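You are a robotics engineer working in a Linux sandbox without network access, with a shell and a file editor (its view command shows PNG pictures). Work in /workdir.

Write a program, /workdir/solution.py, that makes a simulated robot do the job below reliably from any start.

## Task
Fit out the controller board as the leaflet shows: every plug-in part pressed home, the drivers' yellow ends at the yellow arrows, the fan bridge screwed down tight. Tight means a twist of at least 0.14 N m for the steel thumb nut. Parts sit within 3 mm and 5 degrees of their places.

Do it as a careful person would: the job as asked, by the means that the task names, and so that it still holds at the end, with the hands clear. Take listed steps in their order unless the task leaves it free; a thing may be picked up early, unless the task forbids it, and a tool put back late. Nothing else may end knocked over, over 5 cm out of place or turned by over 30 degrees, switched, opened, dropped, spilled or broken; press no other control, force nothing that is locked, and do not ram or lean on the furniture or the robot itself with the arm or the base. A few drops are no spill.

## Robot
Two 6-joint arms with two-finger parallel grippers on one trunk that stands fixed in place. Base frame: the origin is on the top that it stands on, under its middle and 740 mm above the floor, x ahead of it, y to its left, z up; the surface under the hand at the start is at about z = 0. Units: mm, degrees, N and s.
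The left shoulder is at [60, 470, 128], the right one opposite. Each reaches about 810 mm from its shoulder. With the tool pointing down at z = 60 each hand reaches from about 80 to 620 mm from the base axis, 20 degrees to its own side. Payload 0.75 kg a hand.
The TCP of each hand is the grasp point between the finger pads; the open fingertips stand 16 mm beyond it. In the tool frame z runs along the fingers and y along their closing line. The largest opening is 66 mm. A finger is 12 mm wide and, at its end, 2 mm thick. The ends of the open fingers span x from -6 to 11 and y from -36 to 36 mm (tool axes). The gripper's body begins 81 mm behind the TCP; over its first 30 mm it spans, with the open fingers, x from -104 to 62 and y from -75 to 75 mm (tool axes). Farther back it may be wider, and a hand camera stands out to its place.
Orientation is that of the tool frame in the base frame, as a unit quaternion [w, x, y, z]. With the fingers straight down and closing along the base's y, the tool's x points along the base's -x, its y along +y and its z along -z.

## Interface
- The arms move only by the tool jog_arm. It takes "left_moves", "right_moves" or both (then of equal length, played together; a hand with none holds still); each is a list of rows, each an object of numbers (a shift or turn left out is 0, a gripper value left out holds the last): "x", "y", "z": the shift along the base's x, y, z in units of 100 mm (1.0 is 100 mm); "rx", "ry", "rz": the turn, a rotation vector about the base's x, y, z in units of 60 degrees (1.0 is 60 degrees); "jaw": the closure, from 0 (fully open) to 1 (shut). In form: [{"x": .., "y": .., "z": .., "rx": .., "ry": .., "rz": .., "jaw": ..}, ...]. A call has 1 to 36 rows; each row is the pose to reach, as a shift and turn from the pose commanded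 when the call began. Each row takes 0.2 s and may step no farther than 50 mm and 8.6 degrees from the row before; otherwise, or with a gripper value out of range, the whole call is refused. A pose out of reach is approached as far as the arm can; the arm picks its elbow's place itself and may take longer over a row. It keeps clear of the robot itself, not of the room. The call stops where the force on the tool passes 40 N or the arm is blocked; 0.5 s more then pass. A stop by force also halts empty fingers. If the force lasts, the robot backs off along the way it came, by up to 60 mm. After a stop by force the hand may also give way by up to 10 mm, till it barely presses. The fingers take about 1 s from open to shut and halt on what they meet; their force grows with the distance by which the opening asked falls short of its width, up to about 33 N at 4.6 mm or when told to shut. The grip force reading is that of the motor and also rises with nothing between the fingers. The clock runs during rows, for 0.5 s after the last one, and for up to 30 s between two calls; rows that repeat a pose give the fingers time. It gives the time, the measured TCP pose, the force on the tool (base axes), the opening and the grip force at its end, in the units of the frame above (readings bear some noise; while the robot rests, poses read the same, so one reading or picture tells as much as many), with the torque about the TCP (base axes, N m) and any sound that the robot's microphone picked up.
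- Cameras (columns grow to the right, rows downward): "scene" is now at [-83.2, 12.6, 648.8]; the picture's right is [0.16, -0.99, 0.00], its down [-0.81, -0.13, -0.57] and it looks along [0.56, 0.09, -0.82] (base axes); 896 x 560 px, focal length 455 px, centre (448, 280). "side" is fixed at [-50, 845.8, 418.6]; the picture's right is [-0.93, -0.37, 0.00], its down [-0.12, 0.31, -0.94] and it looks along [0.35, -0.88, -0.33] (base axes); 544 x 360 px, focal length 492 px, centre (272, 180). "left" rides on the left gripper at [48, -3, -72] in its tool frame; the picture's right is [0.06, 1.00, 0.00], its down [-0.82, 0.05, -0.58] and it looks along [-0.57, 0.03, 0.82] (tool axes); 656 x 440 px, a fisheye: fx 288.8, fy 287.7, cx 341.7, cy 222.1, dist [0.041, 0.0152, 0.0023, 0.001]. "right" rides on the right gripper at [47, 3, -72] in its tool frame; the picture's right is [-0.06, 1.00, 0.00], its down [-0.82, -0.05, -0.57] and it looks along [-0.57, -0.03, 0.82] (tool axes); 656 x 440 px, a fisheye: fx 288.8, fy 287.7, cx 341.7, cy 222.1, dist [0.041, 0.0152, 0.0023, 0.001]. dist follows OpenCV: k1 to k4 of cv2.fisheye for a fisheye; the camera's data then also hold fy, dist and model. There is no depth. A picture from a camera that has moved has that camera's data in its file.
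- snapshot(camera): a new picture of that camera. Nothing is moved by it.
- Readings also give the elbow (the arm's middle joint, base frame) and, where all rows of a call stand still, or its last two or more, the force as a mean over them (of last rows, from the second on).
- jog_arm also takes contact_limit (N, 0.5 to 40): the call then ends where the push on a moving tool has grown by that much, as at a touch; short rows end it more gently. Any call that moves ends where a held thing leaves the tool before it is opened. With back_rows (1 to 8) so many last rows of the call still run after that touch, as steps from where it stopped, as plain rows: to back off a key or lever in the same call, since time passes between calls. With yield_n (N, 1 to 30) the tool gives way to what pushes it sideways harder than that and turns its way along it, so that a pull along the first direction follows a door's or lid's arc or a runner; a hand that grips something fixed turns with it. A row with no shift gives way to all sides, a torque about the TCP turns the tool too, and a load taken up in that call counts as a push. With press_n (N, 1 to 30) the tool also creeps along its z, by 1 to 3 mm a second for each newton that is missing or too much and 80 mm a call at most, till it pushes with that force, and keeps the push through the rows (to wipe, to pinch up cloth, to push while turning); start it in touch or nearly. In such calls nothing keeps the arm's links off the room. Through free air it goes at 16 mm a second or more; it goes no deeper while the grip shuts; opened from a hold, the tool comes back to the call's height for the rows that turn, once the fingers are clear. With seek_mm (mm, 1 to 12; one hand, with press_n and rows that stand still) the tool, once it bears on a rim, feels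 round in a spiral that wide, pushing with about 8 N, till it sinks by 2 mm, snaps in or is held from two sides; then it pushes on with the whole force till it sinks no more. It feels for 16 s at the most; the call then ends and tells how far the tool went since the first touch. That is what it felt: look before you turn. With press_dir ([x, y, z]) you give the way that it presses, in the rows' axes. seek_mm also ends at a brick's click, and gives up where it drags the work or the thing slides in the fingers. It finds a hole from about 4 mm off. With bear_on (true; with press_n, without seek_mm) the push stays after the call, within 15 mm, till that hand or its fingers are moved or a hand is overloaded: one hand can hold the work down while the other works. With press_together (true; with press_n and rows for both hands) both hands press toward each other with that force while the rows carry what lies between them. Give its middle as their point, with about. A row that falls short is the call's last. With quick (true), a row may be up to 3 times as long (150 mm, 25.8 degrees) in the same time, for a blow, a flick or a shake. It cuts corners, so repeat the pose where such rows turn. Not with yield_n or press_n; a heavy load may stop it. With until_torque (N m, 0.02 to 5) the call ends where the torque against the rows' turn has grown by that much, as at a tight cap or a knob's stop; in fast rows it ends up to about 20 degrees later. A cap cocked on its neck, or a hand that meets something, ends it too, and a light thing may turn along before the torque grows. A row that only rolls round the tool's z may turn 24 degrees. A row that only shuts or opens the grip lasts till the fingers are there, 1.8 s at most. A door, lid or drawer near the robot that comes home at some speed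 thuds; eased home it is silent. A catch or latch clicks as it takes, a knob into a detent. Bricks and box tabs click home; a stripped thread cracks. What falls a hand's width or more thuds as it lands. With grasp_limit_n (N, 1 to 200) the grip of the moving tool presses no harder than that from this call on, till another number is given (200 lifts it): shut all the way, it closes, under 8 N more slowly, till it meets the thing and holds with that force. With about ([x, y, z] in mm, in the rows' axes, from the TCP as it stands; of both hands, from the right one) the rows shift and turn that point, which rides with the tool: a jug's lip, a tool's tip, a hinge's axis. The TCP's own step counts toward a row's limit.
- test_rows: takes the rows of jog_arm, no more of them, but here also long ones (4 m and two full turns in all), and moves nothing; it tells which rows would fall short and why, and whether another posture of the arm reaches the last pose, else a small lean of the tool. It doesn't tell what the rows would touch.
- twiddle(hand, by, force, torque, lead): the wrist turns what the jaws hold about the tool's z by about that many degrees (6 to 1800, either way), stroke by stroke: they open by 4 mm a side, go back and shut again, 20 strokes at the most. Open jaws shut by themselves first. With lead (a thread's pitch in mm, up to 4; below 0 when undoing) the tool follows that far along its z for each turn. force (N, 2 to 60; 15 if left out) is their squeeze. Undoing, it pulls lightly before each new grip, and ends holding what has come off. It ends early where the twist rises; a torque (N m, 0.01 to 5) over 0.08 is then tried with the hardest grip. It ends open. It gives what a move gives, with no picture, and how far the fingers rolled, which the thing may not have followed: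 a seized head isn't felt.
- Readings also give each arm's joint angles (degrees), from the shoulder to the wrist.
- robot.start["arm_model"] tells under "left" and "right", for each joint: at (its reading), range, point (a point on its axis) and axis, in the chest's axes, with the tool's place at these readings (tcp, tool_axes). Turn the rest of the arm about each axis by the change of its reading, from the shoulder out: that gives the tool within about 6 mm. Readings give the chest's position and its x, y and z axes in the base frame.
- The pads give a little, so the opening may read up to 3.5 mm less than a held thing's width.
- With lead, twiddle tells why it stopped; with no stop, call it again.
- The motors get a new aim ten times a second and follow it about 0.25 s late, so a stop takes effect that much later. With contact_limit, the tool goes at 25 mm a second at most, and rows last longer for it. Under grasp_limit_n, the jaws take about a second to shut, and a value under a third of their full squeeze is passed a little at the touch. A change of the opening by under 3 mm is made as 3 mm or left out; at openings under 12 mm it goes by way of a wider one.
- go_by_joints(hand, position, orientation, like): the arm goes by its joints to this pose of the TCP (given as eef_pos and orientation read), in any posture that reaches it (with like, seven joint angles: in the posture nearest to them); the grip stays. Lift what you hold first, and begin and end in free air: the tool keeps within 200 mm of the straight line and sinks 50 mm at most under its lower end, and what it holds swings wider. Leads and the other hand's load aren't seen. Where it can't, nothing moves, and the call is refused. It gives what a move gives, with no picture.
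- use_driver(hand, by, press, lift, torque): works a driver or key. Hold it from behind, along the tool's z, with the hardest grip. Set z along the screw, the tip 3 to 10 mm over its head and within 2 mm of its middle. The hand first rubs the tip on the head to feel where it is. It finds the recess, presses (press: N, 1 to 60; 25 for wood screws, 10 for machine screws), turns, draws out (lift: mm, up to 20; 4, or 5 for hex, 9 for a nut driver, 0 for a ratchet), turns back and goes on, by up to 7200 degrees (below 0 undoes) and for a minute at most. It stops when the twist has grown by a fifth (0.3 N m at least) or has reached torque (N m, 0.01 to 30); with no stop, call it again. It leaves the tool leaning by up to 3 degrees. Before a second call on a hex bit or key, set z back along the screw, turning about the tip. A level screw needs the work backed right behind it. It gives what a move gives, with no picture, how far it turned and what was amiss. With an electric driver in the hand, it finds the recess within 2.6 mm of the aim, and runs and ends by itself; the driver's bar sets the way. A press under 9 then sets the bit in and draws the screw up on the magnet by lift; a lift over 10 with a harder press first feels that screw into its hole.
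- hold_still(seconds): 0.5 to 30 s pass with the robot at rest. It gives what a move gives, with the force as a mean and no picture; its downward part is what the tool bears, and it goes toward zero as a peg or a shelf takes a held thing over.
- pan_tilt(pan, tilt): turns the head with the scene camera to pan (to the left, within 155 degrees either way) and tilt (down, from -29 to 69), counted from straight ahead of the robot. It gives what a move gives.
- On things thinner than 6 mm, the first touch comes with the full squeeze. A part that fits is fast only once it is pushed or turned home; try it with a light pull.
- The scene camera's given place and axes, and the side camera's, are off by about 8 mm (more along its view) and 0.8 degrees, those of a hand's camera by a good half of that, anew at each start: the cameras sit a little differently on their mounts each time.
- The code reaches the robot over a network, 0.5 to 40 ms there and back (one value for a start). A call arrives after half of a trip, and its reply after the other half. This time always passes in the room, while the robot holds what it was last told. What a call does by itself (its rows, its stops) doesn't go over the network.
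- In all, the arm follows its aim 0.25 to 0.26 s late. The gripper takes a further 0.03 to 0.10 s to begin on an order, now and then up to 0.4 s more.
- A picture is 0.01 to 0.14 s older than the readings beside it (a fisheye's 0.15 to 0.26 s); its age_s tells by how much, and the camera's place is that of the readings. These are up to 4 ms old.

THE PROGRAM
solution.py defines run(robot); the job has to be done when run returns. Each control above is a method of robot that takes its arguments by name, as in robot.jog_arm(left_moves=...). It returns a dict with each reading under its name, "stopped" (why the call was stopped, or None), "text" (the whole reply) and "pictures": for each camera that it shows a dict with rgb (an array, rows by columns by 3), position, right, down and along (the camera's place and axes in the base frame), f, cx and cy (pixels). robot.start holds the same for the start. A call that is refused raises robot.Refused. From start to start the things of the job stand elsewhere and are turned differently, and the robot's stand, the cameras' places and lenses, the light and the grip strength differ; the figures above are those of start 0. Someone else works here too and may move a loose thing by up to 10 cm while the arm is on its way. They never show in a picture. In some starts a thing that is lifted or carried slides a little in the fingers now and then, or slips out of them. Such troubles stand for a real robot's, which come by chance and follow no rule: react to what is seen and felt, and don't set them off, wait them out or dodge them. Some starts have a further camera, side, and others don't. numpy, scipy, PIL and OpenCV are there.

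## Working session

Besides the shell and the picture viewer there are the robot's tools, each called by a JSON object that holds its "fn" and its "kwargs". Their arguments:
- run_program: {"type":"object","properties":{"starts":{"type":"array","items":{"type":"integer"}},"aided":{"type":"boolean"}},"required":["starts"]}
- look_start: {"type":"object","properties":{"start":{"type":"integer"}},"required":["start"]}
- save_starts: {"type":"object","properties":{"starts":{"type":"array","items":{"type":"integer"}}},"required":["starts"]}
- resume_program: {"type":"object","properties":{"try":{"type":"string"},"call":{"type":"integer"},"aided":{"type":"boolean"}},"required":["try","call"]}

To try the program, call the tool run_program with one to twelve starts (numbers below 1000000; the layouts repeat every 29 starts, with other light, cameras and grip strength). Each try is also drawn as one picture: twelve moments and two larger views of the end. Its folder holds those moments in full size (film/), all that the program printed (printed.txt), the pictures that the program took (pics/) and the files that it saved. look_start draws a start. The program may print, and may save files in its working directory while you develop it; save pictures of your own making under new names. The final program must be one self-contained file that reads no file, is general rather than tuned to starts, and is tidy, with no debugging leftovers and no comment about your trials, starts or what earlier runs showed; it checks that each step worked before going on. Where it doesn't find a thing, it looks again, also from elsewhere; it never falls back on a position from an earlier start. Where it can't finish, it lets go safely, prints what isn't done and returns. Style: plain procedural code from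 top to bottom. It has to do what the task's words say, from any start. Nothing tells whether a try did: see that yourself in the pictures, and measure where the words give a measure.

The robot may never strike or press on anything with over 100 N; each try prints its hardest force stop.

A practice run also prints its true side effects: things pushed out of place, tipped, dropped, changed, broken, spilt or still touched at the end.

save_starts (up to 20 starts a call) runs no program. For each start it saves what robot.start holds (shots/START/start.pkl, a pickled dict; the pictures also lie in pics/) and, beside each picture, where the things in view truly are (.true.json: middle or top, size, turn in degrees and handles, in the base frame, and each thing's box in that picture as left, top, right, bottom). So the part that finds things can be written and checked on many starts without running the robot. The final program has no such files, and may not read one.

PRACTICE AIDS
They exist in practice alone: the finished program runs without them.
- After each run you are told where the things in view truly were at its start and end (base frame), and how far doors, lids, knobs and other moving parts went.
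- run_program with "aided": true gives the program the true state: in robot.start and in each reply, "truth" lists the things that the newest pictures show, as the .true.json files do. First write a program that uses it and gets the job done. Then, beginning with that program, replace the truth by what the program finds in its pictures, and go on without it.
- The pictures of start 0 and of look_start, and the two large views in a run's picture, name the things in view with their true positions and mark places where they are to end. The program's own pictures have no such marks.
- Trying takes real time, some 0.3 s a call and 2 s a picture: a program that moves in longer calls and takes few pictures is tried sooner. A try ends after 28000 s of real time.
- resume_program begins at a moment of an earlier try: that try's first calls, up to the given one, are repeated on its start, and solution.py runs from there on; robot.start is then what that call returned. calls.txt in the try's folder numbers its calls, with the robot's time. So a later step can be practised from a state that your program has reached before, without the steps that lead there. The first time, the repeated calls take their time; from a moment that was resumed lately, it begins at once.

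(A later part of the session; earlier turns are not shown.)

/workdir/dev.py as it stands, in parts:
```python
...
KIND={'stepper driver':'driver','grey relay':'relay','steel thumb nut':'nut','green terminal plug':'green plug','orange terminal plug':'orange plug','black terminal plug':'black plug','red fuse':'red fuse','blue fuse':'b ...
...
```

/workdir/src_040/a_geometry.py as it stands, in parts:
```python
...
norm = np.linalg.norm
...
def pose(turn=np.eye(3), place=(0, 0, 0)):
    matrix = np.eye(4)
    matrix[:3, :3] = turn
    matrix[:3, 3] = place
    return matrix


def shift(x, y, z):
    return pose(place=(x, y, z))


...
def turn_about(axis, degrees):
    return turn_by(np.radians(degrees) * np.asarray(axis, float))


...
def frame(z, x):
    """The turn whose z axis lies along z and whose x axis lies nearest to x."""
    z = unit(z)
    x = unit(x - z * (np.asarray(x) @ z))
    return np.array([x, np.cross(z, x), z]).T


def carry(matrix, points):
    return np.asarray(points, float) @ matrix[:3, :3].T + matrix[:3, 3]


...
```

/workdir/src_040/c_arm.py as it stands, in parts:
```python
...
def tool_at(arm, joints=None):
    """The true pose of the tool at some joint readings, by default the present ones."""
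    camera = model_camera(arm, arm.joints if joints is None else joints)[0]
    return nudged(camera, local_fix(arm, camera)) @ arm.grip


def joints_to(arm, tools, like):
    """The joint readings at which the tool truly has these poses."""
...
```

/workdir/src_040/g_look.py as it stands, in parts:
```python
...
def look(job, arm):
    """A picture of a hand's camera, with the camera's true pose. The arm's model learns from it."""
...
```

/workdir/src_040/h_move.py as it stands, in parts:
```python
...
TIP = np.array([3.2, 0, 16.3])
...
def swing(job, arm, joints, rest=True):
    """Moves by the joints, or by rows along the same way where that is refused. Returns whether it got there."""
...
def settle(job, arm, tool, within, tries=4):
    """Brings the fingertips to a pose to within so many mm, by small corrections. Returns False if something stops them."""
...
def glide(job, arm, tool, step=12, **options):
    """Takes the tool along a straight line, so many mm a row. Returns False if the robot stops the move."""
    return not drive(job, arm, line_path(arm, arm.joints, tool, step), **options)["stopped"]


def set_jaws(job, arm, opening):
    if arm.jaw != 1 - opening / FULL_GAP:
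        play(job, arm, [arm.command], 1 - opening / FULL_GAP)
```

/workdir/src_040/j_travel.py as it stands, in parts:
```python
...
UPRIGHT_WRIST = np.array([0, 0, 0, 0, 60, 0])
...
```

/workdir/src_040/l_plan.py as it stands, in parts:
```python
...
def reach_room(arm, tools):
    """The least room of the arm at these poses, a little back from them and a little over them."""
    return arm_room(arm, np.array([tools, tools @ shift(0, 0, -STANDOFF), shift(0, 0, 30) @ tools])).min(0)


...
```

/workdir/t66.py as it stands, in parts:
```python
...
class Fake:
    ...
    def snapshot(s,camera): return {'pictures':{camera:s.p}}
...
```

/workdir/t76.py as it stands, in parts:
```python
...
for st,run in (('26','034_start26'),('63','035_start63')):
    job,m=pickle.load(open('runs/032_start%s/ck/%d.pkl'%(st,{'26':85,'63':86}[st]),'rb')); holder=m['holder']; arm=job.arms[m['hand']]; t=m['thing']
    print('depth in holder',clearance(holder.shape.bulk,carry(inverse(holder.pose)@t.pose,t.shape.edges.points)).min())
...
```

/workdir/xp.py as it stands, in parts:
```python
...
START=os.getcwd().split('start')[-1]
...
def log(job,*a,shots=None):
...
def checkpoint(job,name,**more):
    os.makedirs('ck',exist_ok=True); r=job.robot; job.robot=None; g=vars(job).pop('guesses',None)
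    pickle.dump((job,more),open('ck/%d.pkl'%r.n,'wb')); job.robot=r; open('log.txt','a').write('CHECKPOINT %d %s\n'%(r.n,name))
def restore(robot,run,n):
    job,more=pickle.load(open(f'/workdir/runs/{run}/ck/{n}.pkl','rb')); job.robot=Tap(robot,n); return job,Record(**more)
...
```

View /tmp/wedge.png

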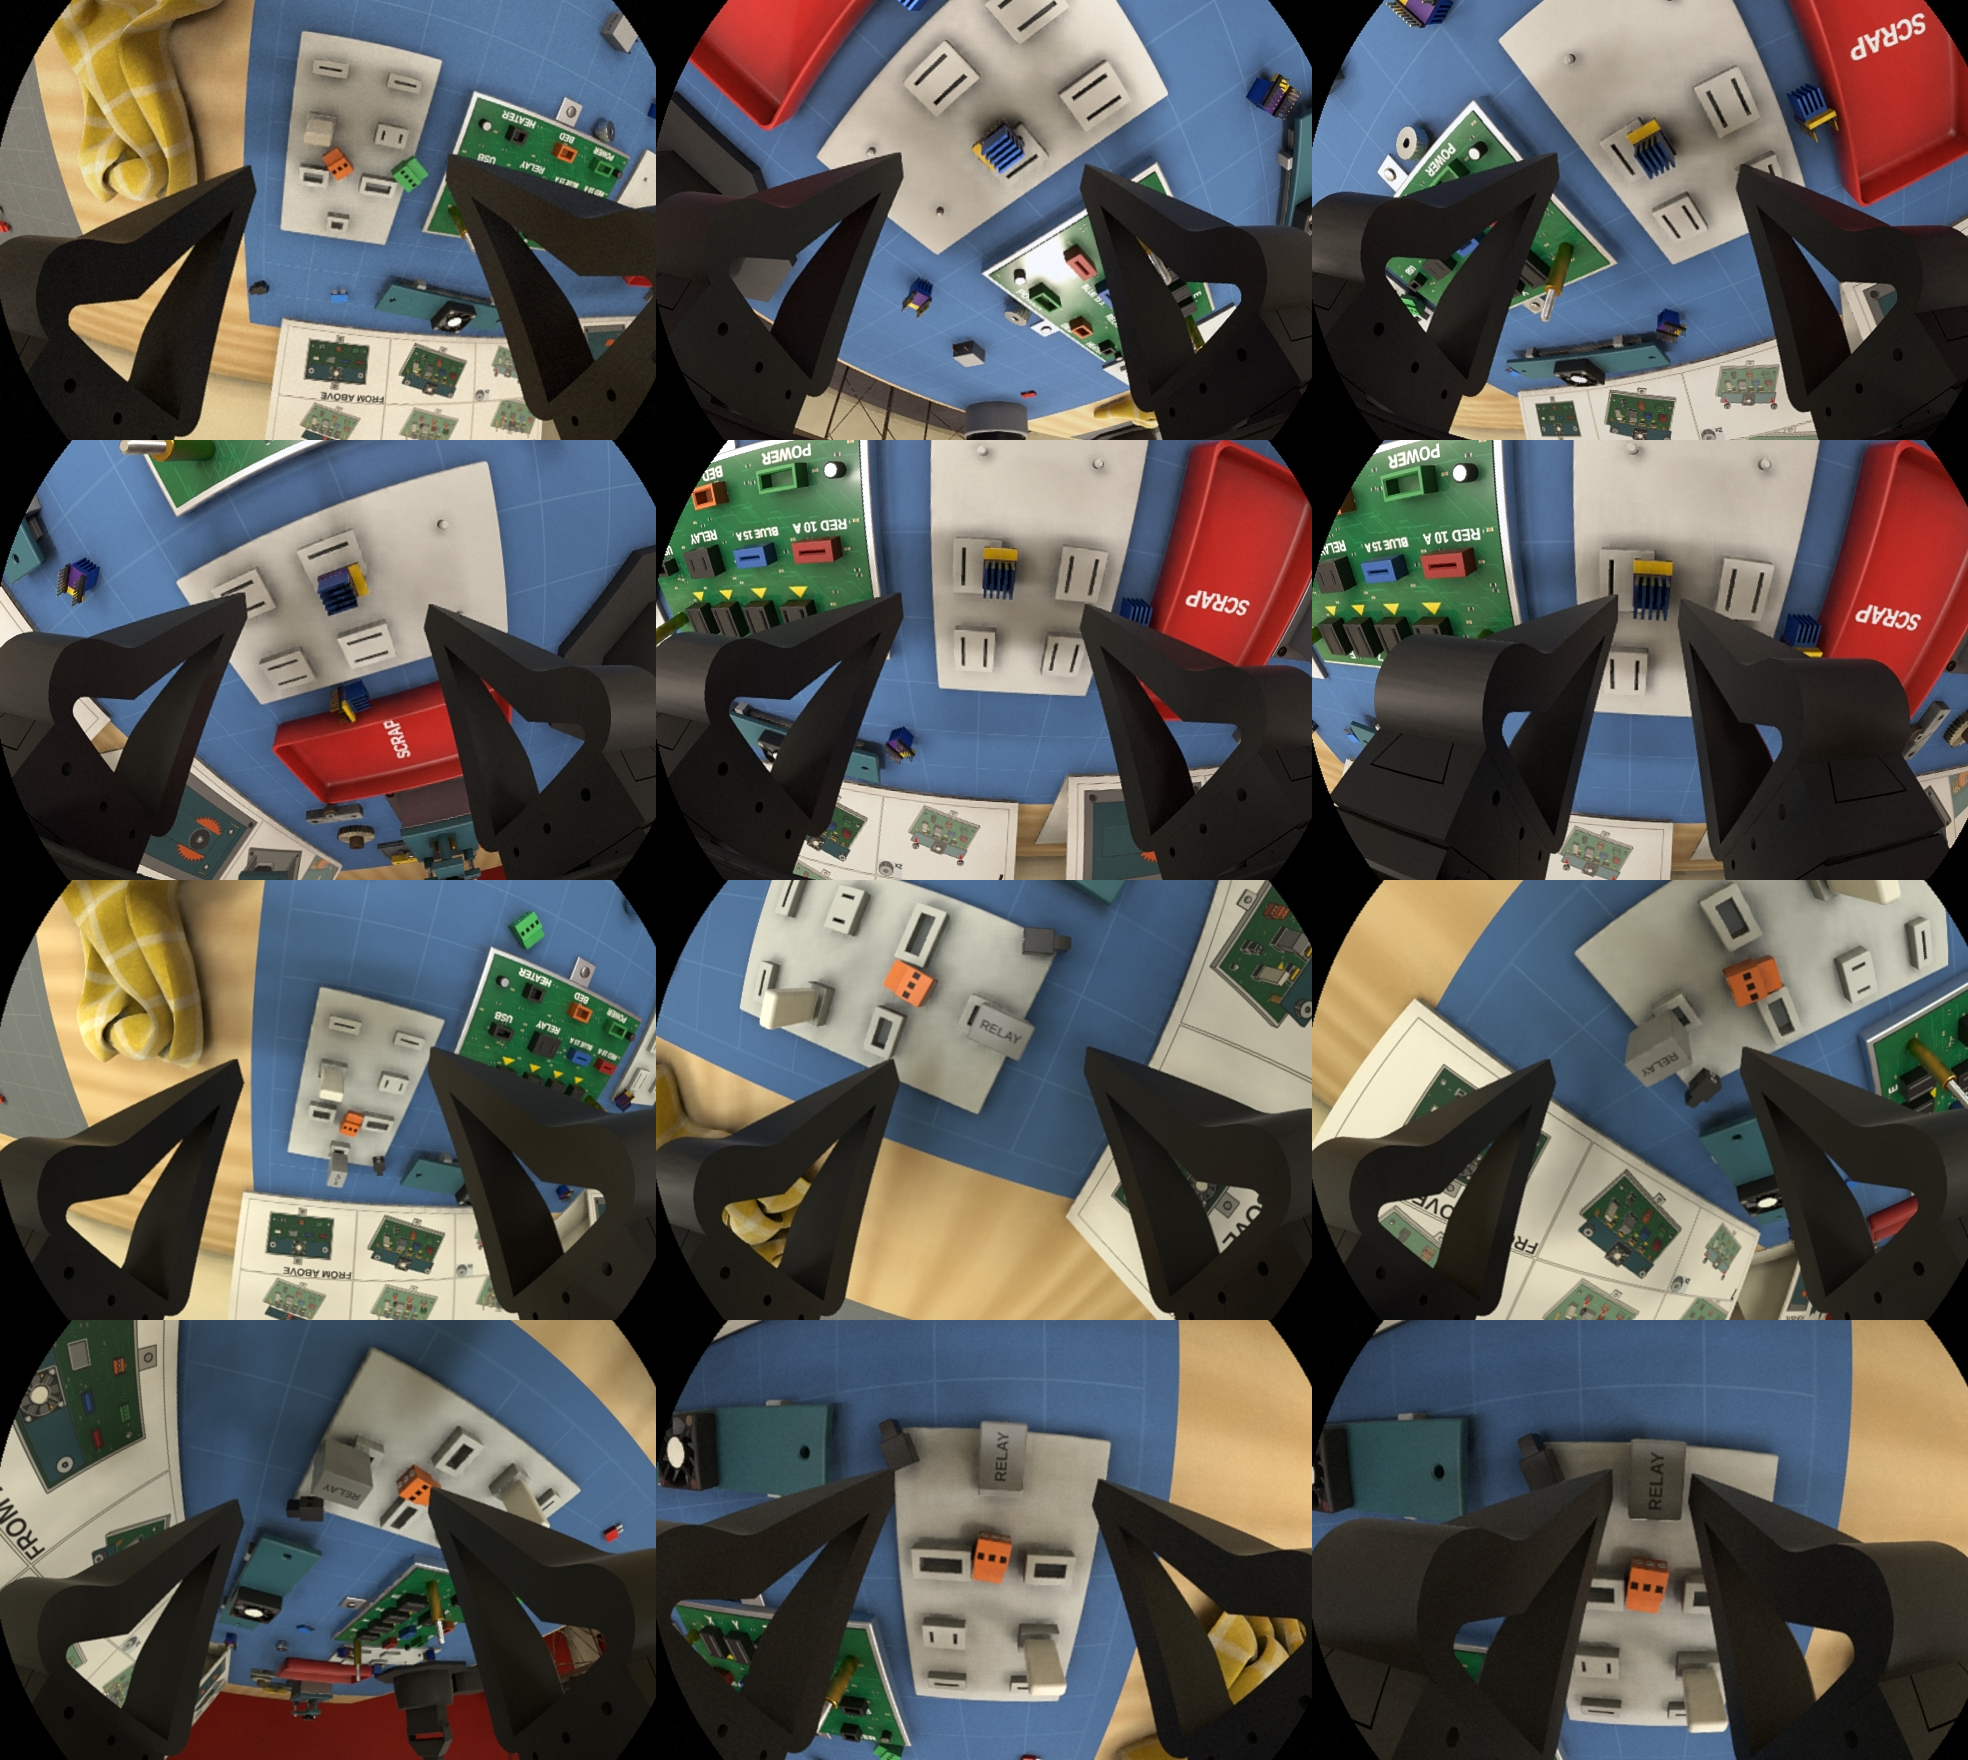

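```bash
cd /workdir && cat src/h_move.py && sed -n 1,125p src/l_plan.py && sed -n 1,30p dev.py | cut -c1-200
```

```text
# ---------------------------------------------------------------- moving the arms

TIP = np.array([3.2, 0, 16.3])
ROW_MM, ROW_DEGREES, ROW_COUNT = 46, 8.2, 36
LEAD_LIMITS = np.c_[[-0.5, -2.4, -1.3, -0.9, -0.9, -0.9], 0 * FRICTION], np.c_[[0.5, 0.2, 0.5, 0.9, 0.9, 0.9], 2 * FRICTION]


def take_reply(job, reply):
    job.reply = reply
    for arm in job.arms.values():
        readings = np.delete(reply[arm.hand + "_joint angles"], 2)
        arm.joints = joints_for(arm, read_tool(reply, arm.hand), arm.senses * readings + arm.zeros)
        arm.gap = reply[arm.hand + "_finger_gap"]
    return reply


def between(first, last, share):
    return nudged(first, share * step_between(first, last))


def play(job, arm, commands, jaw=None, **options):
    """Sends commanded poses as rows, split where they step too far. Returns the last reply."""
    poses = [arm.command]
    for command in [command for command in commands if np.isfinite(command).all()] or [arm.command]:
        first = poses[-1]
        count = int(max(distance(first, command) / ROW_MM, angle_between(first, command) / ROW_DEGREES)) + 1
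        poses += [between(first, command, k / count) for k in range(1, count + 1)]
    arm.jaw = arm.jaw if jaw is None else jaw
    for first in range(1, len(poses), ROW_COUNT):
        batch = poses[first:first + ROW_COUNT]
        steps = [step_between(arm.command, command) / np.repeat([100, np.radians(60)], 3) for command in batch]
        rows = [dict(zip(("x", "y", "z", "rx", "ry", "rz"), step.tolist())) for step in steps]
        if jaw is not None:
            rows[0]["jaw"] = float(jaw)
        reply = take_reply(job, job.robot.jog_arm(**{arm.hand + "_moves": rows}, **options))
        arm.command = batch[-1]
        if reply["stopped"] or "press_n" in options:
            log(job, "stop", arm.hand, reply["stopped"], reply[arm.hand + "_contact_force"])  # dev
            rejoin(job, arm)
            return reply
    return reply


def resting_command(arm):
    """The command at which the joints have no pull to leave their places."""
    return chain(arm, arm.joints + arm.leads[:, 0])[0]


def send_joints(job, arm, aim):
    """Asks for a move by the joints. Returns the reply, or None if the robot refuses it."""
    command = chain(arm, aim)[0]
    x, y, z, w = Rotation.from_matrix(command[:3, :3]).as_quat()
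    try:
        reply = job.robot.go_by_joints(hand=arm.hand, position=command[:3, 3].tolist(), orientation=[w, x, y, z],
                                       like=np.insert(arm.senses * (aim - arm.zeros), 2, 0).tolist())
    except job.robot.Refused:
        return None
    arm.command, arm.in_step = (read_tool(reply, arm.hand), False) if reply["stopped"] else (command, True)
    return take_reply(job, reply)


def rejoin(job, arm):
    """Makes the commanded pose a known one again after a stop."""
    if not send_joints(job, arm, arm.joints + arm.leads[:, 0]):
        arm.command, arm.in_step = read_tool(job.reply, arm.hand), False


def swing(job, arm, joints, rest=True):
    """Moves by the joints, or by rows along the same way where that is refused. Returns whether it got there."""
    first = arm.joints
    sides = np.sign(joints - first) * (np.abs(joints - first) > 0.3)
    reply = send_joints(job, arm, joints + arm.leads[:, 0] + sides * arm.leads[:, 1])
    if reply is None:
        reply = drive(job, arm, np.linspace(first, joints, int(np.abs(joints - first).max() / 4) + 2)[1:])
    elif rest and not reply["stopped"]:
        reply = play(job, arm, [chain(arm, joints + arm.leads[:, 0])[0]])
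        learn_leads(arm, first, joints, sides * (np.abs(joints - first) > 3), 0.2)
    if reply["stopped"]: log(job, "swing stopped", arm.hand, reply["stopped"])  # dev
    return not reply["stopped"]


def learn_leads(arm, first, wanted, sides, noise=0.08):
    """Updates, for each joint, how far it sags and how far friction holds it back, unless the arm was kept from its aim."""
    if np.abs(wanted - arm.joints).max() > 2.5:
        return
    for joint, side in enumerate(sides):
        doubt = arm.lead_doubts[joint]
        doubt += np.diag([0.3, 0.1]) ** 2 * min(1, 0.01 + np.abs(wanted - first).max() / 90) * FRICTION[joint]
        if side:
            along = np.array([1, side])
            gain = doubt @ along / (along @ doubt @ along + noise ** 2)
            arm.leads[joint] += gain * np.clip(wanted[joint] - arm.joints[joint], -1, 1)
            doubt -= np.outer(gain, along @ doubt)
    arm.leads = np.clip(arm.leads, *LEAD_LIMITS)


def drive(job, arm, path, jaw=None, holds=2, touching=False, **options):
    """Takes the joints along a path of readings, aiming each past its friction, and lets them rest at the end."""
    first = arm.joints
    aims, last, sides = [], first, np.zeros(6)
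    for joints in path:
        moved = np.abs(joints - last) > 0.025
        sides, last = np.where(moved, np.sign(joints - last), sides), np.where(moved, joints, last)
        aims.append(joints + arm.leads[:, 0] + sides * arm.leads[:, 1])
    aims += aims[-1:] * holds + [path[-1] + arm.leads[:, 0]]
    reply = play(job, arm, [chain(arm, aim)[0] for aim in aims], jaw, **options)
    if arm.in_step and holds and not touching and not reply["stopped"]:
        learn_leads(arm, first, path[-1], sides)
    return reply


def line_path(arm, joints, tool, step):
    """Joint readings that take the tool straight from where it is at joints toward a pose, as far as the arm reaches."""
    first, path = tool_at(arm, joints), [joints]
    count = int(max(distance(first, tool) / step, angle_between(first, tool) / 7)) + 1
    for k in range(1, count + 1):
        further = joints_to(arm, between(first, tool, k / count), path[-1])
        path.append(further if np.abs(further - path[-1]).max() < 45 else path[-1])
    return path[1:]


def tip_miss(arm, tool):
    return carry(tool_at(arm), TIP) - carry(tool, TIP)


def settle(job, arm, tool, within, tries=4):
    """Brings the fingertips to a pose to within so many mm, by small corrections. Returns False if something stops them."""
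    leads = arm.leads.copy()
    for _ in range(tries):
        open("settle.txt", "a").write("%s %d %.2f %s dq %s leads %s\n" % (arm.hand, _, norm(tip_miss(arm, tool)), tip_miss(arm, tool), joints_to(arm, tool, arm.joints) - arm.joints, arm.leads.T.ravel()))  # dev
        if norm(tip_miss(arm, tool)) < within and angle_between(tool_at(arm), tool) < 0.5 + within / 2:
            break
        before = tip_miss(arm, tool)
        stopped = drive(job, arm, line_path(arm, arm.joints, tool, 6))["stopped"]
        if stopped or (norm(before) > 3 and tip_miss(arm, tool) @ before > 0.9 * before @ before and before @ tool[:3, 2] < -2):
            arm.leads = leads
            log(job, "settle stopped", before, tip_miss(arm, tool))  # dev
            return False
    return True


def glide(job, arm, tool, step=12, **options):
    """Takes the tool along a straight line, so many mm a row. Returns False if the robot stops the move."""
    return not drive(job, arm, line_path(arm, arm.joints, tool, step), **options)["stopped"]


def set_jaws(job, arm, opening):
    if arm.jaw != 1 - opening / FULL_GAP:
        play(job, arm, [arm.command], 1 - opening / FULL_GAP)


# ---------------------------------------------------------------- planning how a part gets to its place

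HALF_TURN = pose(turn_about(Z, 180))
STANDOFF = 50


def opening_for(widths, spare):
    return np.maximum(widths + spare, 12.5)


def slants(tools):
    return np.degrees(np.arccos(np.clip(-tools[..., 2, 2], -1, 1)))


def reach_room(arm, tools):
    """The least room of the arm at these poses, a little back from them and a little over them."""
    return arm_room(arm, np.array([tools, tools @ shift(0, 0, -STANDOFF), shift(0, 0, 30) @ tools])).min(0)


def finger_room(maps, tools, gaps):
    """The margin that the fingers keep from things at these poses and on their way in."""
    points = finger_points(gaps)
    return np.minimum(side_room(maps, carry_each(tools, points)),
                      side_room(maps, carry_each(tools @ shift(0, 0, -9), points[:, ::3])))


def body_headroom(maps, tools):
    """How far the hand's body stays over things at these poses, and over a wide margin round them on its way there."""
    return np.minimum(headroom(maps[2], carry_each(tools, BODY_SKIN)),
                      headroom(maps[-1], carry_each(tools @ shift(0, 0, -STANDOFF), BODY_SKIN)) - 4)


def usable_grips(arm, maps, places, grips, steepest):
    """The grips that a hand can take or leave among the things, with how far it may open there and what each is worth."""
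    tools = places @ grips.tools
    grips = Record(**{**vars(grips), "at": tools, "room": reach_room(arm, tools)})
    grips = select(grips, (slants(tools) < steepest) & (grips.room > 2))
    grips = select(grips, in_batches(functools.partial(body_headroom, maps), 200, grips.at) > 4)
    rooms = [in_batches(functools.partial(finger_room, maps), 100, grips.at,
                        opening_for(grips.widths, spare) if spare else grips.widths)
             for spare in (0, 3.4, 6, 9)]
    rooms = np.minimum.accumulate(rooms)[1:]
    margins = np.minimum(rooms, np.array([[1.4], [2.7], [4.2]])) + np.array([[0], [0.01], [0.02]])
    grips.margins = margins.max(0)
    grips.openings = opening_for(grips.widths, np.array([3.4, 6, 9])[margins.argmax(0)])
    grips.worths = grips.holds + 0.3 * np.sqrt(np.abs(grips.margins) / 3) * np.where(grips.margins > 0, 1, -2) \
        - 0.003 * slants(grips.at) - 0.3 * np.maximum(0, 1 - grips.room / 12)
    for tool in arm.failures:
        grips.worths -= 0.25 * (norm(grips.at[:, :3, 3] - tool[:3, 3], axis=1) < 7) \
            * (np.sum(grips.at[:, :3, :3] * tool[:3, :3], (1, 2)) > 2.8)
    return select(grips, np.argsort(-grips.worths)[:np.sum(grips.margins > -1)])


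def fitting_grips(job, maps, kind, goals):
    """The grips with which the left hand can bring a part home, each with the pose that the part then has."""
    grips = turning_grips() if kind == "nut" else grips_of(kind)
    grips = select(grips, (slants(grips.tools) < 31) & (grips.holds > 0.55))
    goals = goals[::4] if kind == "nut" else goals
    grips = Record(**{name: np.concatenate([column] * len(goals)) for name, column in vars(grips).items()},
                   goals=np.repeat(goals, len(grips.tools), 0))
    grips = usable_grips(job.arms["left"], maps, grips.goals, grips, 32)
    tips = carry_each(grips.tools, TIP[None])[:, 0]
    across = np.abs(grips.tools[:, 1 if kind in ("driver", "bridge") else 0, 1]) < 0.5
    grips.worths += - 0.012 * slants(grips.tools) - 0.1 * np.maximum(0, 3 - tips[:, 2])
    if kind == "nut":
        grips.worths += 0.003 * np.minimum(grips.room, 60)
    else:
        grips.worths -= 0.2 * across + 0.03 * norm(tips[:, :2] - (kind == "driver") * np.array([2, 0]), axis=1)
    return select(grips, np.argsort(-grips.worths)[:np.sum(grips.margins > 0)])


def direct_plan(job, maps, thing, finals):
    """The best grip with which the left hand takes a part as it lies and brings it home, or None."""
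    finals = Record(**vars(finals), index=np.arange(len(finals.worths)))
    picks = usable_grips(job.arms["left"], maps, thing.pose, finals, 55)
    if len(picks.worths):
        totals = picks.worths + finals.worths[picks.index]
        best = totals.argmax()
        return Record(worth=totals[best], arm=job.arms["left"], pick=select(picks, best), aside=False)


@functools.cache
def meeting_poses():
    turns = Rotation.random(2500, np.random.default_rng(5)).as_matrix()
    places = [(x, y, z) for x, y in ((210, -10), (280, -10)) for z in (115, 150, 190)]
    return np.array([pose(turn, place) for place in places for turn in turns])


def meeting_places(job, maps, giver, taker):
    """The best poses of a part at which the right hand, with one grip, can pass it to the left one, with another."""
    places, costs = meeting_poses(), meeting_poses()[:, 2, 3] * 0.003
    for arm, grip in ((job.arms["right"], giver), (job.arms["left"], taker)):
        tools = places @ grip
        keep = (tools[:, 2, 2] < 0.3) & (tools[:, 1, 2] * np.sign(arm.shoulder[1]) < 0.3)
        places, costs, tools = places[keep], costs[keep], tools[keep]
        room = reach_room(arm, tools)
        costs = costs + 0.03 * np.maximum(0, 30 - room) + 0.3 * (tools @ arm.mount)[:, 2, 2]
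        places, costs = places[room > 8], costs[room > 8]
    clear = np.min([in_batches(lambda tools: hand_headroom(maps, tools, 30), 300, places @ grip @ shift(0, 0, back))
                    for grip in (giver, taker) for back in (0, -STANDOFF)], 0)
    return places[np.argsort(costs + 9 * (clear < 15))[:min(4, np.sum(clear >= 15))]]


def takers_for(giver, width, finals):
    """The final grips that leave room for the fingers of another grip, each worth less the nearer it comes to them."""
    finals = select(finals, finals.tools[:, :3, 2] @ giver[:3, 2] < 0.3)
    if len(finals.worths):
        apart = np.minimum(*(hands_apart(giver, width, finals.tools, gaps)
                             for gaps in (finals.widths, opening_for(finals.widths, 6))))
        finals.worths = finals.worths - 0.2 * np.maximum(0, 3.5 - apart)
        finals = select(finals, apart > 0.8)
    if len(finals.worths):
        apart = bodies_apart(giver, finals.tools)
        finals.worths = finals.worths - 0.015 * np.maximum(0, 32 - apart)
        finals = select(finals, np.argsort(-finals.worths + 9 * (apart < 16))[:np.sum(apart >= 16)])
    return finals


def distinct(grips, count):
    return select(grips, np.sort(np.unique(grips.tools.round(1), axis=0, return_index=True)[1])[:count])


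def handover_plan(job, maps, thing, finals):
import os,sys,glob,pickle,time
os.environ['OPENBLAS_NUM_THREADS']='1'
for _f in sorted(glob.glob('/workdir/src/*.py')): exec(compile(open(_f).read(),_f,'exec'))
from mont import mont
np.set_printoptions(precision=2,suppress=True,linewidth=200)
def bgr(a): return np.ascontiguousarray(np.clip(a,0,255).astype(np.uint8)[...,::-1])
def ortho(v,x0,x1,y0,y1,z,s,T=np.eye(4),img=None):
    A,B=np.meshgrid(x0+(np.arange(int((x1-x0)*s))+.5)/s,y1-(np.arange(int((y1-y0)*s))+.5)/s)
    uv=pixels_of(v,carry(T,np.stack([A,B,np.full_like(A,z)],-1))).astype(np.float32)
    return cv2.remap(v.sharp if img is None else img,uv,None,cv2.INTER_CUBIC)
def old_views(name):
    L=pickle.load(open(f'/workdir/data/{name}.pkl','rb')); V=[]
    for kind,h,r,cmd in L:
        if kind=='snap':
            p=r['pictures'][h]; R=r['readings']
            T=pose(Rotation.from_matrix(np.array([p['right'],p['down'],p['along']]).T).as_matrix(),p['position'])
            v=Record(image=p['rgb'].astype(np.float32),lens=Record(focal=np.array([p['f'],p.get('fy',p['f'])]),centre=np.array([p['cx'],p['cy']]),dist=p.get('dist')),pose=T.copy(),read=T,hand=h,aim=p.
            if h in('left','right'):
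                w,x,y,z=R[h+'_orientation']; v.tool=pose(Rotation.from_quat([x,y,z,w]).as_matrix(),R[h+'_eef_pos']); v.q=np.array(R[h+'_joint angles'])[[0,1,3,4,5,6]]; v.gap=R[h+'_finger_gap']
            V.append(v)
    return L[0][2],V
def prep(v,fingers=()):
    v.image=v.image.astype(np.float32); m=mat_mask(v.image)>0; v.image=v.image*(PAINT_COLOURS[0]/np.median(v.image[m],0)).astype(np.float32); v.smooth=blur(v.image,0.6); v.sharp=blur(v.image,0.5)
    h,w=v.image.shape[:2]; yy,xx=np.mgrid[:h,:w]
    val=(np.hypot(xx-v.lens.centre[0],yy-v.lens.centre[1])<322)&(xx>3)&(yy>3)&(xx<w-4)&(yy<h-4)
    v.fingers=list(fingers); v.grain=0.35
    if not fingers:
        f=cv2.morphologyEx((blur(v.image,1).max(2)<75).astype(np.uint8),cv2.MORPH_OPEN,np.ones((9,9)))
        n,lab=cv2.connectedComponents(f); keep=np.unique(lab[380:]); f=np.isin(lab,keep[keep>0]).astype(np.uint8); f[:135]=0
        val&=cv2.dilate(f,np.ones((15,15)))==0
```

```bash
cd /workdir && cat src/i_room.py src/j_travel.py
```

```text
# ---------------------------------------------------------------- the room that a hand needs and has

MAP_CORNER, MAP_SIZE = np.array([-150, -450]), (900, 1200)
MARGINS = (0.6, 1.5, 3, 12)
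STRAY_HEIGHT = 22
BODY = planes_of([box((-104, 66), (-76, 76), (-200, -81), "finger"), box((-50, 50), (-50, 50), (-300, -200), "finger")])
BODY_OUTLINE = [(66, -40), (66, 40), (34, 76), (-44, 76), (-104, 52), (-104, -52), (-44, -76), (34, -76)]


def skin(solids, spacing):
    """Points on the sides of solids, in rings that lie closer where a solid is narrow."""
    points = []
    for solid in solids:
        share, length = 0, norm(solid.upper[0] - solid.lower[0])
        while share < 1:
            ring = solid.lower + share * (solid.upper - solid.lower)
            step = spacing * np.clip(norm(ring[2] - ring[0]) / 25, 0.45, 1.2)
            for a, b in zip(ring, np.roll(ring, -1, 0)):
                points += list(np.linspace(a, b, int(norm(b - a) / step) + 1, endpoint=False))
            share += step / length
    return np.array(points)


FINGER_SKIN = skin(finger_solids(1), 4.5)
BODY_SKIN = np.r_[skin([prism(BODY_OUTLINE, (-81, -205), "finger"), box((-45, 45), (-45, 45), (-225, -300), "finger")], 20),
                  [(x, y, -81) for x in np.linspace(-84, 46, 8) for y in np.linspace(-50, 50, 6)], [(48, 0, -70)]]
FINGER_CORNERS = np.array([(x, y * side, z) for solid in finger_solids(1)
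                           for x, y, z in np.r_[solid.lower, solid.upper] + FULL_GAP / 2 * Y
                           for side in (1, -1)])
BODY_CORNERS = np.array([(x, y, z) for x, y in BODY_OUTLINE for z in (-81, -205)]
                        + [(x, y, -300) for x in (-45, 45) for y in (-45, 45)])


def finger_points(gaps, reach=100):
    """Points on both fingers, up to reach behind the tips, in the tool's frame for each opening."""
    points = FINGER_SKIN[FINGER_SKIN[:, 2] > TIP[2] - reach] + np.multiply.outer(np.asarray(gaps) / 2, Y)[..., None, :]
    return np.concatenate([points, points * [1, -1, 1]], -2)


def carry_each(poses, points):
    return points @ np.swapaxes(poses[..., :3, :3], -1, -2) + poses[..., None, :3, 3]


def relief(things):
    """Maps of how high things stand, one mm a cell, widened by each of the margins. The widest allows for stray parts."""
    heights = np.zeros(MAP_SIZE, np.float32)
    for thing in things:
        for solid, planes in zip(thing.shape.firm, thing.shape.bulk.planes):
            corners = carry(thing.pose, np.r_[solid.lower, solid.upper])[:, :2] - MAP_CORNER
            low = np.clip(np.floor(corners.min(0)), 0, MAP_SIZE).astype(int)
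            high = np.clip(np.ceil(corners.max(0)) + 1, 0, MAP_SIZE).astype(int)
            normals = planes[:, :3] @ thing.pose[:3, :3].T
            rises = np.where(np.abs(normals[:, 2]) < 1e-4, 1e-4, normals[:, 2])
            cells = np.moveaxis(np.mgrid[low[0]:high[0], low[1]:high[1]], 0, 2) + MAP_CORNER
            levels = (planes[:, 3] + normals @ thing.pose[:3, 3] - cells @ normals[:, :2].T) / rises
            top, bottom = levels[..., rises > 0].min(2), levels[..., rises < 0].max(2)
            window = heights[low[0]:high[0], low[1]:high[1]]
            np.maximum(window, np.where(top >= bottom, top, 0), out=window)
    discs = [(np.hypot(*np.mgrid[-int(m) - 1:int(m) + 2, -int(m) - 1:int(m) + 2]) <= m + 0.45).astype(np.uint8) for m in MARGINS]
    maps = [cv2.dilate(heights, disc) for disc in discs]
    return [*maps[:-1], np.maximum(maps[-1], STRAY_HEIGHT)]


def headroom(heights, points):
    """How far the lowest of each set of points lies over a map of heights."""
    cells = np.clip(np.rint(points[..., :2] - MAP_CORNER).astype(np.int32), 0, np.array(MAP_SIZE) - 1)
    return (points[..., 2] - heights[cells[..., 0], cells[..., 1]]).min(-1)


def side_room(maps, points):
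    """The widest margin that each set of points keeps from things; below zero by as much as it sinks into them."""
    room = np.minimum(headroom(maps[0], points) - 0.7, 0)
    for margin, heights in zip(MARGINS[:3], maps):
        room = np.where(headroom(heights, points) >= 0.7, margin, room)
    return room


def hand_headroom(maps, tools, gap, carried=np.zeros((0, 3))):
    """How far a hand, and points that it carries, stay over things and a wide margin round them."""
    return headroom(maps[-1], carry_each(tools, np.r_[finger_points(gap)[::5], BODY_SKIN, carried]))


def opening_headroom(maps, tool):
    """How far an empty hand stays over things, however wide it is open."""
    return min(hand_headroom(maps, tool, gap) for gap in (0, FULL_GAP / 2, FULL_GAP))


def own_room(arm, tools):
    """How far the hand at these poses stays outside the room that the robot keeps clear round the arm's foot."""
    rooms = [norm(carry_each(tools, points)[..., :2] - arm.shoulder[:2], axis=-1).min(-1) - radius
             for points, radius in ((FINGER_CORNERS, 115), (BODY_CORNERS, 72))]
    return np.minimum(*rooms)


def arm_room(arm, tools):
    """How much room an arm has at these poses: the degrees to a joint's limit, or less near its own foot."""
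    return np.minimum(joint_room(arm, joints_to(arm, tools, UPRIGHT_WRIST)), 1 + own_room(arm, tools) / 2)


def hands_apart(tool, gap, tools, gaps, reach=45):
    """How far the fingers of hands at some poses stay from those of another hand, up to reach behind their tips."""
    relative = inverse(tool) @ tools
    rooms = []
    for points, width in ((carry_each(relative, finger_points(gaps, reach)), gap),
                          (carry_each(inverse(relative), finger_points(gap, reach)), np.reshape(gaps, (-1, 1)))):
        points[..., 1] = np.abs(points[..., 1]) - width / 2
        rooms.append(clearance(FINGERS[1].bulk, points.reshape(-1, 3)).reshape(len(tools), -1).min(1))
    return np.minimum(*rooms)


def bodies_apart(tool, tools):
    """How far hands at some poses stay from the body of another hand, and it from theirs."""
    points = np.r_[BODY_SKIN, finger_points(30)[::9]]
    return np.minimum(*(clearance(BODY, carry_each(relative, points).reshape(-1, 3)).reshape(len(tools), -1).min(1)
                        for relative in (inverse(tool) @ tools, inverse(tools) @ tool)))


def forearm_apart(arm, tools):
    """How far hands at some poses stay from an arm's forearm."""
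    elbow, wrist = chain(arm, arm.joints)[1][[2, 4]]
    offsets = carry_each(tools, np.r_[BODY_SKIN[::3], FINGER_CORNERS]) - elbow
    shares = np.clip(offsets @ (wrist - elbow) / norm(wrist - elbow) ** 2, 0, 1)
    return norm(offsets - shares[..., None] * (wrist - elbow), axis=-1).min(-1) - 45


# ---------------------------------------------------------------- ways to grip a part

# The blocks by which each kind of part may be pinched, as ranges of x, y and z.
GRIP_BLOCKS = {"driver": [((-4.5, 9.4), (-6.35, 6.35), (4.05, 17)), ((-10.2, 10.2), (-7.6, 7.6), (0, 4.05))],
               "red fuse": [((-2.4, 2.4), (-9.5, 9.5), (0, 12.2))], "blue fuse": [((-2.4, 2.4), (-9.5, 9.5), (0, 12.2))],
               "relay": [((-7.6, 7.6), (-11.5, 11.5), (0, 24.8))], "memory stick": [((-4, 4), (-8.3, 8.3), (0.8, 33.8))],
               "nut": [((-9.8, 9.8), (-9.8, 9.8), (4, 13.1))], "bridge": [((-19.6, 19.6), (-19.6, 19.6), (6, 21))],
               **{name: [((-5.9, 5.9), (-width / 2, width / 2), (0, 13.9)),
                         ((-3.2, 3.2), (0.4 - width / 2, width / 2 - 0.4), (-8.1, 0))]
                  for name, width in PLUG_WIDTHS.items()}}
# The blocks by which some may be pinched from end to end, where their sides cannot be got at.
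END_BLOCKS = {"driver": ((-4.5, 9.4), (-6.8, 6.8), (-6.1, 17)),
              "red fuse": ((-2.3, 2.3), (-5.5, 5.5), (-6.8, 12.2)), "blue fuse": ((-2.3, 2.3), (-5.5, 5.5), (-6.8, 12.2)),
              **{name: ((-3.2, 3.2), (0.4 - width / 2, width / 2 - 0.4), (-8.1, 13.9)) for name, width in PLUG_WIDTHS.items()}}
PAD = np.array([(x, 0, TIP[2] - depth) for depth in (0, 1.4, 2.8, 4.2, 5.6) for x in TIP[0] + np.linspace(-4.5, 4.5, 10)])


def select(record, index):
    return Record(**{name: column[index] for name, column in vars(record).items()})


def room_on_part(shape, tools, widths):
    """How far the fingers stay from sinking into the part that they pinch, there and on their way in."""
    points = finger_points(widths, 22)[:, ::2] * [1.15, 1, 1] - [0.5, 0, 0]
    points = np.concatenate([points + back * Z for back in (1, -5, -11)], 1)
    return clearance(shape.bulk, carry_each(tools, points).reshape(-1, 3)).reshape(len(tools), -1).min(1)


@functools.cache
def grips_of(kind):
    """Tool poses in a part's frame at which the fingertips can pinch it, with its width there and how well it is held."""
    tools, widths, holds = [], [], []
    pinches = [(ranges, closing) for ranges in GRIP_BLOCKS[kind] for closing in (0, 1)]
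    for ranges, closing in pinches + [(ranges, 2) for name, ranges in END_BLOCKS.items() if name == kind]:
        face, across = np.array(ranges, float), np.delete(np.arange(3), closing)
        if kind == "nut":
            face[across[0]] = -2.6, 2.6
        spots = np.tile(face.mean(1), (49, 1))
        spots[:, across] = np.reshape(np.meshgrid(*np.linspace(face[across, 0] + 0.8, face[across, 1] - 0.8, 7).T), (2, -1)).T
        for angle, side in itertools.product(range(0, 360, 15), (1, -1)):
            approach = turn_about(np.eye(3)[closing], angle) @ -np.eye(3)[across[1]]
            turn = frame(approach, np.cross(side * np.eye(3)[closing], approach))
            pads = spots[:, None] + (PAD - TIP) @ turn.T
            inside = np.clip(np.minimum(pads - face[:, 0], face[:, 1] - pads)[..., across].min(2) + 0.5, 0, 1)
            tips = inside.reshape(49, 5, 10)[:, 0] * inside.reshape(49, 5, 10)[:, 2]
            lever = np.abs(tips @ (PAD[:10, 0] - TIP[0])) / (tips.sum(1) + 1e-6)
            for index in np.nonzero(tips.sum(1) > 3)[0]:
                tools.append(pose(turn, spots[index] - turn @ TIP))
                widths.append(np.ptp(face[closing]))
                holds.append(np.sqrt(inside[index].mean()) - 0.08 * lever[index] - 0.25 * (closing == 2))
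    grips = Record(tools=np.array(tools), widths=np.array(widths), holds=np.array(holds))
    grips = select(grips, in_batches(functools.partial(room_on_part, SHAPES[kind]), 200, grips.tools, grips.widths) > -0.2)
    if kind == "nut":
        turns = np.array([pose(turn_about(Z, angle)) for angle in (0, 30, 60)])
        grips = Record(tools=(turns[:, None] @ grips.tools).reshape(-1, 4, 4), widths=np.tile(grips.widths, 3),
                       holds=np.tile(grips.holds, 3))
    return grips


@functools.cache
def rough_grips(kind):
    """Grips that meet a part aslant, so that it turns in the jaws as they shut."""
    grips = grips_of(kind)
    grips = select(grips, np.random.default_rng(6).permutation(np.nonzero(grips.holds > 0.6)[0])[:700])
    angles = np.array([-26, -14, 14, 26] * 2)
    leans = np.array([shift(*TIP) @ pose(turn_about(axis, angle)) @ shift(*-TIP)
                      for axis, angle in zip([X] * 4 + [Z] * 4, angles)])
    grips = Record(tools=(grips.tools[:, None] @ leans).reshape(-1, 4, 4), widths=np.repeat(grips.widths, len(leans)),
                   holds=(grips.holds[:, None] - 0.15 - np.abs(angles) / 100).ravel())
    return select(grips, in_batches(functools.partial(room_on_part, SHAPES[kind]), 200, grips.tools, grips.widths + 6) > 0.2)


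def turning_grips():
    """Grips with a nut's axis on the tool's axis, so that the wrist can turn it."""
    heights = np.tile([5.0, 6.5, 8.0], 24)
    tools = [pose(turn_about(Z, 15 * (k // 3)) @ frame(-Z, X), (0, 0, height + TIP[2])) for k, height in enumerate(heights)]
    return Record(tools=np.array(tools), widths=np.full(72, 19.6), holds=1.3 - heights / 14)


# ---------------------------------------------------------------- getting from place to place

UPRIGHT_WRIST = np.array([0, 0, 0, 0, 60, 0])
DETOURS = np.array([(turn, -rise, 0, 0, 0, 0) for turn, rise in ((0, 0), (0, 5), (0, 10), (0, 18), (0, 30), (16, 12), (-16, 12))])


def obstacle(solids, place):
    return Record(kind="obstacle", pose=place, shape=Record(firm=solids, bulk=planes_of(solids)))


def ramp(xs, ys, zs, inset):
    return loft(box(xs, ys, zs, "paper").lower,
                box(np.add(xs, (inset, -inset)), np.add(ys, (inset, -inset)), zs, "paper").upper, "paper")


def surroundings(job, board):
    """What the hands keep away from without looking: the robot itself and all that lies beside the board's work place."""
    robot = [cylinder(0, 0, 54, (0, 30), "black"), cylinder(0, 0, 36, (0, 150), "black"),
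             loft(box((-150, 32), (-28, 28), (110, 110), "black").lower,
                  box((-150, -140), (-28, 28), (560, 560), "black").lower, "black")]
    for arm in job.arms.values():
        robot += [cylinder(*arm.shoulder[:2], 104, (0, 25), "black"), cylinder(*arm.shoulder[:2], 60, (0, 175), "black")]
    beside = [ramp((-90, 100), (-600, -297), (0, 50), 8), ramp((-180, -60), (-600, -286), (0, 40), 10),
              box((-200, 222), (365, 600), (0, 35), "paper"), box((-60, 50), (390, 520), (0, 108), "paper")]
    return [obstacle(robot, np.eye(4)), obstacle(beside, board), obstacle(leaflet_solids(), board @ shift(192, 450, 0))]


def room_maps(job, *without):
    things = [thing for thing in job.things if not any(thing is other for other in without)]
    return relief([*job.surroundings, *things] + [job.board] * (job.board is not None))


def carried_points(arm):
    return carry(arm.held.in_hand, arm.held.shape.edges.points[::6]) if arm.held else np.zeros((0, 3))


def way_is_clear(job, arm, maps, stops):
    """Whether the hand passes over all things and by the other hand, going by its joints from stop to stop."""
    path = np.concatenate([np.linspace(a, b, int(np.abs((b - a) / [2, 2, 2, 4, 4, 8]).max()) + 2)
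                           for a, b in zip(stops, stops[1:])])
    tools = np.array([model_camera(arm, joints)[0] for joints in path]) @ arm.grip
    other = other_arm(job, arm)
    berth = 10 + np.minimum(18, 0.2 * np.min([norm(tools[:, :3, 3] - end[:3, 3], axis=1) for end in tools[[0, -1]]], 0))
    rooms = np.minimum(bodies_apart(tool_at(other), tools), forearm_apart(other, tools)) - berth
    rooms = np.minimum(rooms, hand_headroom(maps, tools, arm.gap, carried_points(arm)))
    near = norm(tools[:, :3, 3] - tool_at(other)[:3, 3], axis=1) < 160
    if near.any():
        rooms[near] = np.minimum(rooms[near],
                                 hands_apart(tool_at(other), other.gap, tools[near], np.full(near.sum(), arm.gap), 100) - 14)
    leaving = norm(tools[:, :3, 3] - tools[0, :3, 3], axis=1) < 25
    for bump in arm.bumps:
        rooms[~leaving & (np.abs(path - bump)[:, :3].max(1) < 3)] = -1
    return (rooms > np.where(leaving, min(rooms[0] - 2, 3), 3)).all()


def route(job, arm, maps, goal):
    """Stops on a clear way to these joints, or None. The shoulder lifts and turns the arm as far as is needed."""
    ends = arm.joints, goal
    if way_is_clear(job, arm, maps, ends):
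        return [goal]
    detours = [[detour for detour in DETOURS if way_is_clear(job, arm, maps, [end, end + detour][::order])]
               for end, order in zip(ends, (1, -1))]
    for pair in sorted(itertools.product(*detours), key=lambda pair: np.abs(pair).sum())[:60]:
        stops = [end + detour for end, detour in zip(ends, pair) if detour.any()] + [goal]
        if way_is_clear(job, arm, maps, [arm.joints, *stops]):
            return stops


def travel(job, arm, maps, goal):
    """Takes an arm to these joints by a clear way, sending the other one home if it is in the way."""
    if not np.isfinite(goal).all():
        return False
    stops, other = route(job, arm, maps, goal), other_arm(job, arm)
    if stops is None and not other.held and np.abs(other.joints - other.home).max() > 5:
        go_home(job, other, maps)
        stops = route(job, arm, maps, goal)
    return stops is not None and follow(job, arm, stops)


def follow(job, arm, stops):
    """Goes from stop to stop. Where the arm meets something, it notes the spot and goes back. Returns whether it arrived."""
    for joints in stops:
        first = arm.joints
        if not swing(job, arm, joints, rest=joints is stops[-1]):
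            arm.bumps.append(arm.joints)
            swing(job, arm, first)
            return False
    return True


def go_home(job, arm, maps):
    stops = route(job, arm, maps, arm.home)
    return stops is not None and follow(job, arm, stops)


def viewing_poses(arm, target, reach, headings, slopes, raised=15):
    """The tool poses at which the camera sees target from this far, raised degrees above the picture's middle.

    It looks toward each heading (degrees about z), each slope (degrees) away from straight down."""
    turns = np.array([turn_about(Z, heading) @ turn_about(Y, -slope) @ frame(-Z, Y) for heading in headings for slope in slopes])
    return np.array([pose(turn @ turn_about(X, -raised), target - reach * turn[:, 2]) for turn in turns]) @ arm.grip


def look_at(job, arm, maps, target, reach, heading, slope=20, earlier=()):
    """A view of target from about this side, unlike some earlier ones, or None if the hand cannot get there."""
    turns, leans = np.linspace(-40, 40, 5), np.array([0, -8, 8, -16, 16, 26])
    tools = viewing_poses(arm, target, reach, heading + turns, slope + leans)
    joints = joints_to(arm, tools, UPRIGHT_WRIST)
    costs = np.add.outer(np.abs(turns), 1.5 * np.abs(leans)).ravel()
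    costs[(arm_room(arm, tools) < 3) | (hand_headroom(maps, tools, arm.gap, carried_points(arm)) < 8)] = np.inf
    for view in earlier:
        costs[norm(unit((tools @ arm.mount)[:, :3, 3] - target) - unit(view.pose[:3, 3] - target), axis=1) < 0.25] = np.inf
    for index in np.argsort(costs)[:3]:
        if costs[index] < np.inf and travel(job, arm, maps, joints[index]):
            return look(job, arm)
```

```bash
cd /workdir && cat > solution.py <<'EOF'
import sys; sys.path.insert(0,'/workdir')
from xp import *
def state(job,arm,holder,tag):
    job.robot.snapshot(camera=arm.hand)
    T=[(o['centre'],o.get('yaw'),o.get('tilt')) for n,l in job.robot.truth.items() if n==holder.kind or KIND.get(n)==arm.held.kind for o in l[:1] if norm(np.subtract(o['centre'],tool_at(arm)[:3,3]))<(120 if n==holder.kind else 35)]
    T=[(o['centre'],o.get('yaw'),o.get('tilt')) for o in job.robot.last['truth'] if (o['name']==holder.kind or KIND.get(o['name'])==arm.held.kind) and norm(np.subtract(o['centre'],tool_at(arm)[:3,3]))<(120 if o['name']==holder.kind else 35)]
    log(job,tag,T,'gap',arm.gap,'F',job.reply[arm.hand+'_contact_force'],job.reply[arm.hand+'_torque'])
def run(robot):
    n={'26':85,'63':86}[START]; job,m=restore(robot,'032_start'+START,n); arm=job.arms[m.hand]; holder=m.holder; thing=m.thing
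    for a in job.arms.values(): a.bumps=[]
    if START=='26':
        set_jaws(job,arm,22); glide(job,arm,shift(0,0,25)@tool_at(arm),6); set_jaws(job,arm,26)
        tools=np.array([thing.pose@pose(turn_about(Z,a)@frame(-Z,X),(2.45,0,7)-turn_about(Z,a)@frame(-Z,X)@TIP) for a in (90,-90)])
        tool=tools[np.argmax(reach_room(arm,tools))]
        swing(job,arm,joints_to(arm,shift(0,0,25)@tool,UPRIGHT_WRIST)); look(job,arm); glide(job,arm,tool,4); settle(job,arm,tool,0.6,3); set_jaws(job,arm,0)
    first=tool_at(arm); pivot=carry(thing.pose,(0,0,-3)); axis=thing.pose[:3,1]
    checkpoint(job,'regripped',hand=m.hand,holder=holder,thing=thing)
    def turned(a,up=0): return shift(*(pivot+up*Z))@pose(turn_about(axis,a))@shift(*-pivot)@first
    state(job,arm,holder,'start')
    for up,angle,cycles in ((5,12,4),(5,20,4),(8,20,4),(8,28,4)):
        for a in (angle,-angle):
            glide(job,arm,turned(a,up),3,touching=True); state(job,arm,holder,'up %d rock %d'%(up,a))
        for k in range(cycles):
            for a in (angle,-angle):
                glide(job,arm,turned(a,up),8,touching=True,holds=0)
        glide(job,arm,turned(0,12),3,touching=True); state(job,arm,holder,'LIFTED')
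EOF
```

```text
(no output)
```

{"fn": "resume_program", "kwargs": {"try": "032_start26", "call": 85, "aided": true}}

```text
start 26: the program ran to its end; ended at 213 s after 66 calls; force stops 0; side effects: none; picture: runs/041_start26/film.png
truly, at the start (base frame, mm): fan bridge middle [454.0, 146.0, 23.0], turned -100.0 degrees; stepper driver middle [289.0, 333.0, 19.0], turned -90.0 degrees; stepper driver middle [164.0, 281.0, 12.0], turned 100.0 degrees; stepper driver middle [314.0, 412.0, 10.0], turned 94.0 degrees; stepper driver middle [435.0, 264.0, 12.0], turned -60.0 degrees; red fuse middle [89.0, 33.0, 3.0], turned 164.0 degrees; blue fuse middle [458.0, 12.0, 3.0], turned 106.0 degrees; grey relay middle [127.0, 190.0, 8.0], turned -14.0 degrees; memory stick middle [268.0, -34.0, 28.0], turned -90.0 degrees; green terminal plug middle [295.0, 40.0, 12.0], turned 53.0 degrees; orange terminal plug middle [297.0, -17.0, 12.0], turned 135.0 degrees; black terminal plug middle [464.0, -80.0, 5.0], turned -58.0 degrees; steel thumb nut middle [70.0, 320.0, 7.0], turned 148.0 degrees; steel thumb nut middle [210.0, 215.0, 9.0], turned 156.0 degrees; black thumb nut middle [280.0, 630.0, 94.0], turned -90.0 degrees; motor pinion middle [280.0, 595.0, 60.0], turned to 0.0 degrees (shut 0.0, open 360.0)
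truly, at the end (base frame, mm): fan bridge middle [454.0, 146.0, 23.0], turned -100.0 degrees; stepper driver middle [290.0, 332.0, 18.0], turned -91.0 degrees; stepper driver middle [164.0, 281.0, 12.0], turned 100.0 degrees; stepper driver middle [314.0, 412.0, 10.0], turned 94.0 degrees; stepper driver middle [435.0, 264.0, 12.0], turned -60.0 degrees; red fuse middle [89.0, 33.0, 3.0], turned 164.0 degrees; blue fuse middle [458.0, 12.0, 3.0], turned 106.0 degrees; grey relay middle [127.0, 190.0, 8.0], turned -14.0 degrees; memory stick middle [268.0, -34.0, 28.0], turned -90.0 degrees; green terminal plug middle [295.0, 40.0, 12.0], turned 53.0 degrees; orange terminal plug middle [297.0, -17.0, 12.0], turned 135.0 degrees; black terminal plug middle [464.0, -80.0, 5.0], turned -58.0 degrees; steel thumb nut middle [70.0, 320.0, 7.0], turned 148.0 degrees; steel thumb nut middle [210.0, 215.0, 9.0], turned 156.0 degrees; driver holder middle [291.0, 347.0, 6.0], turned -91.0 degrees; red scrap tray middle [295.0, 472.0, 12.0], turned -90.0 degrees
truly, parts that move: motor pinion turns from 0 (shut) to 360 (open) degrees: 0 at the start, 0 to 0 on the way, 0 at the end
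```

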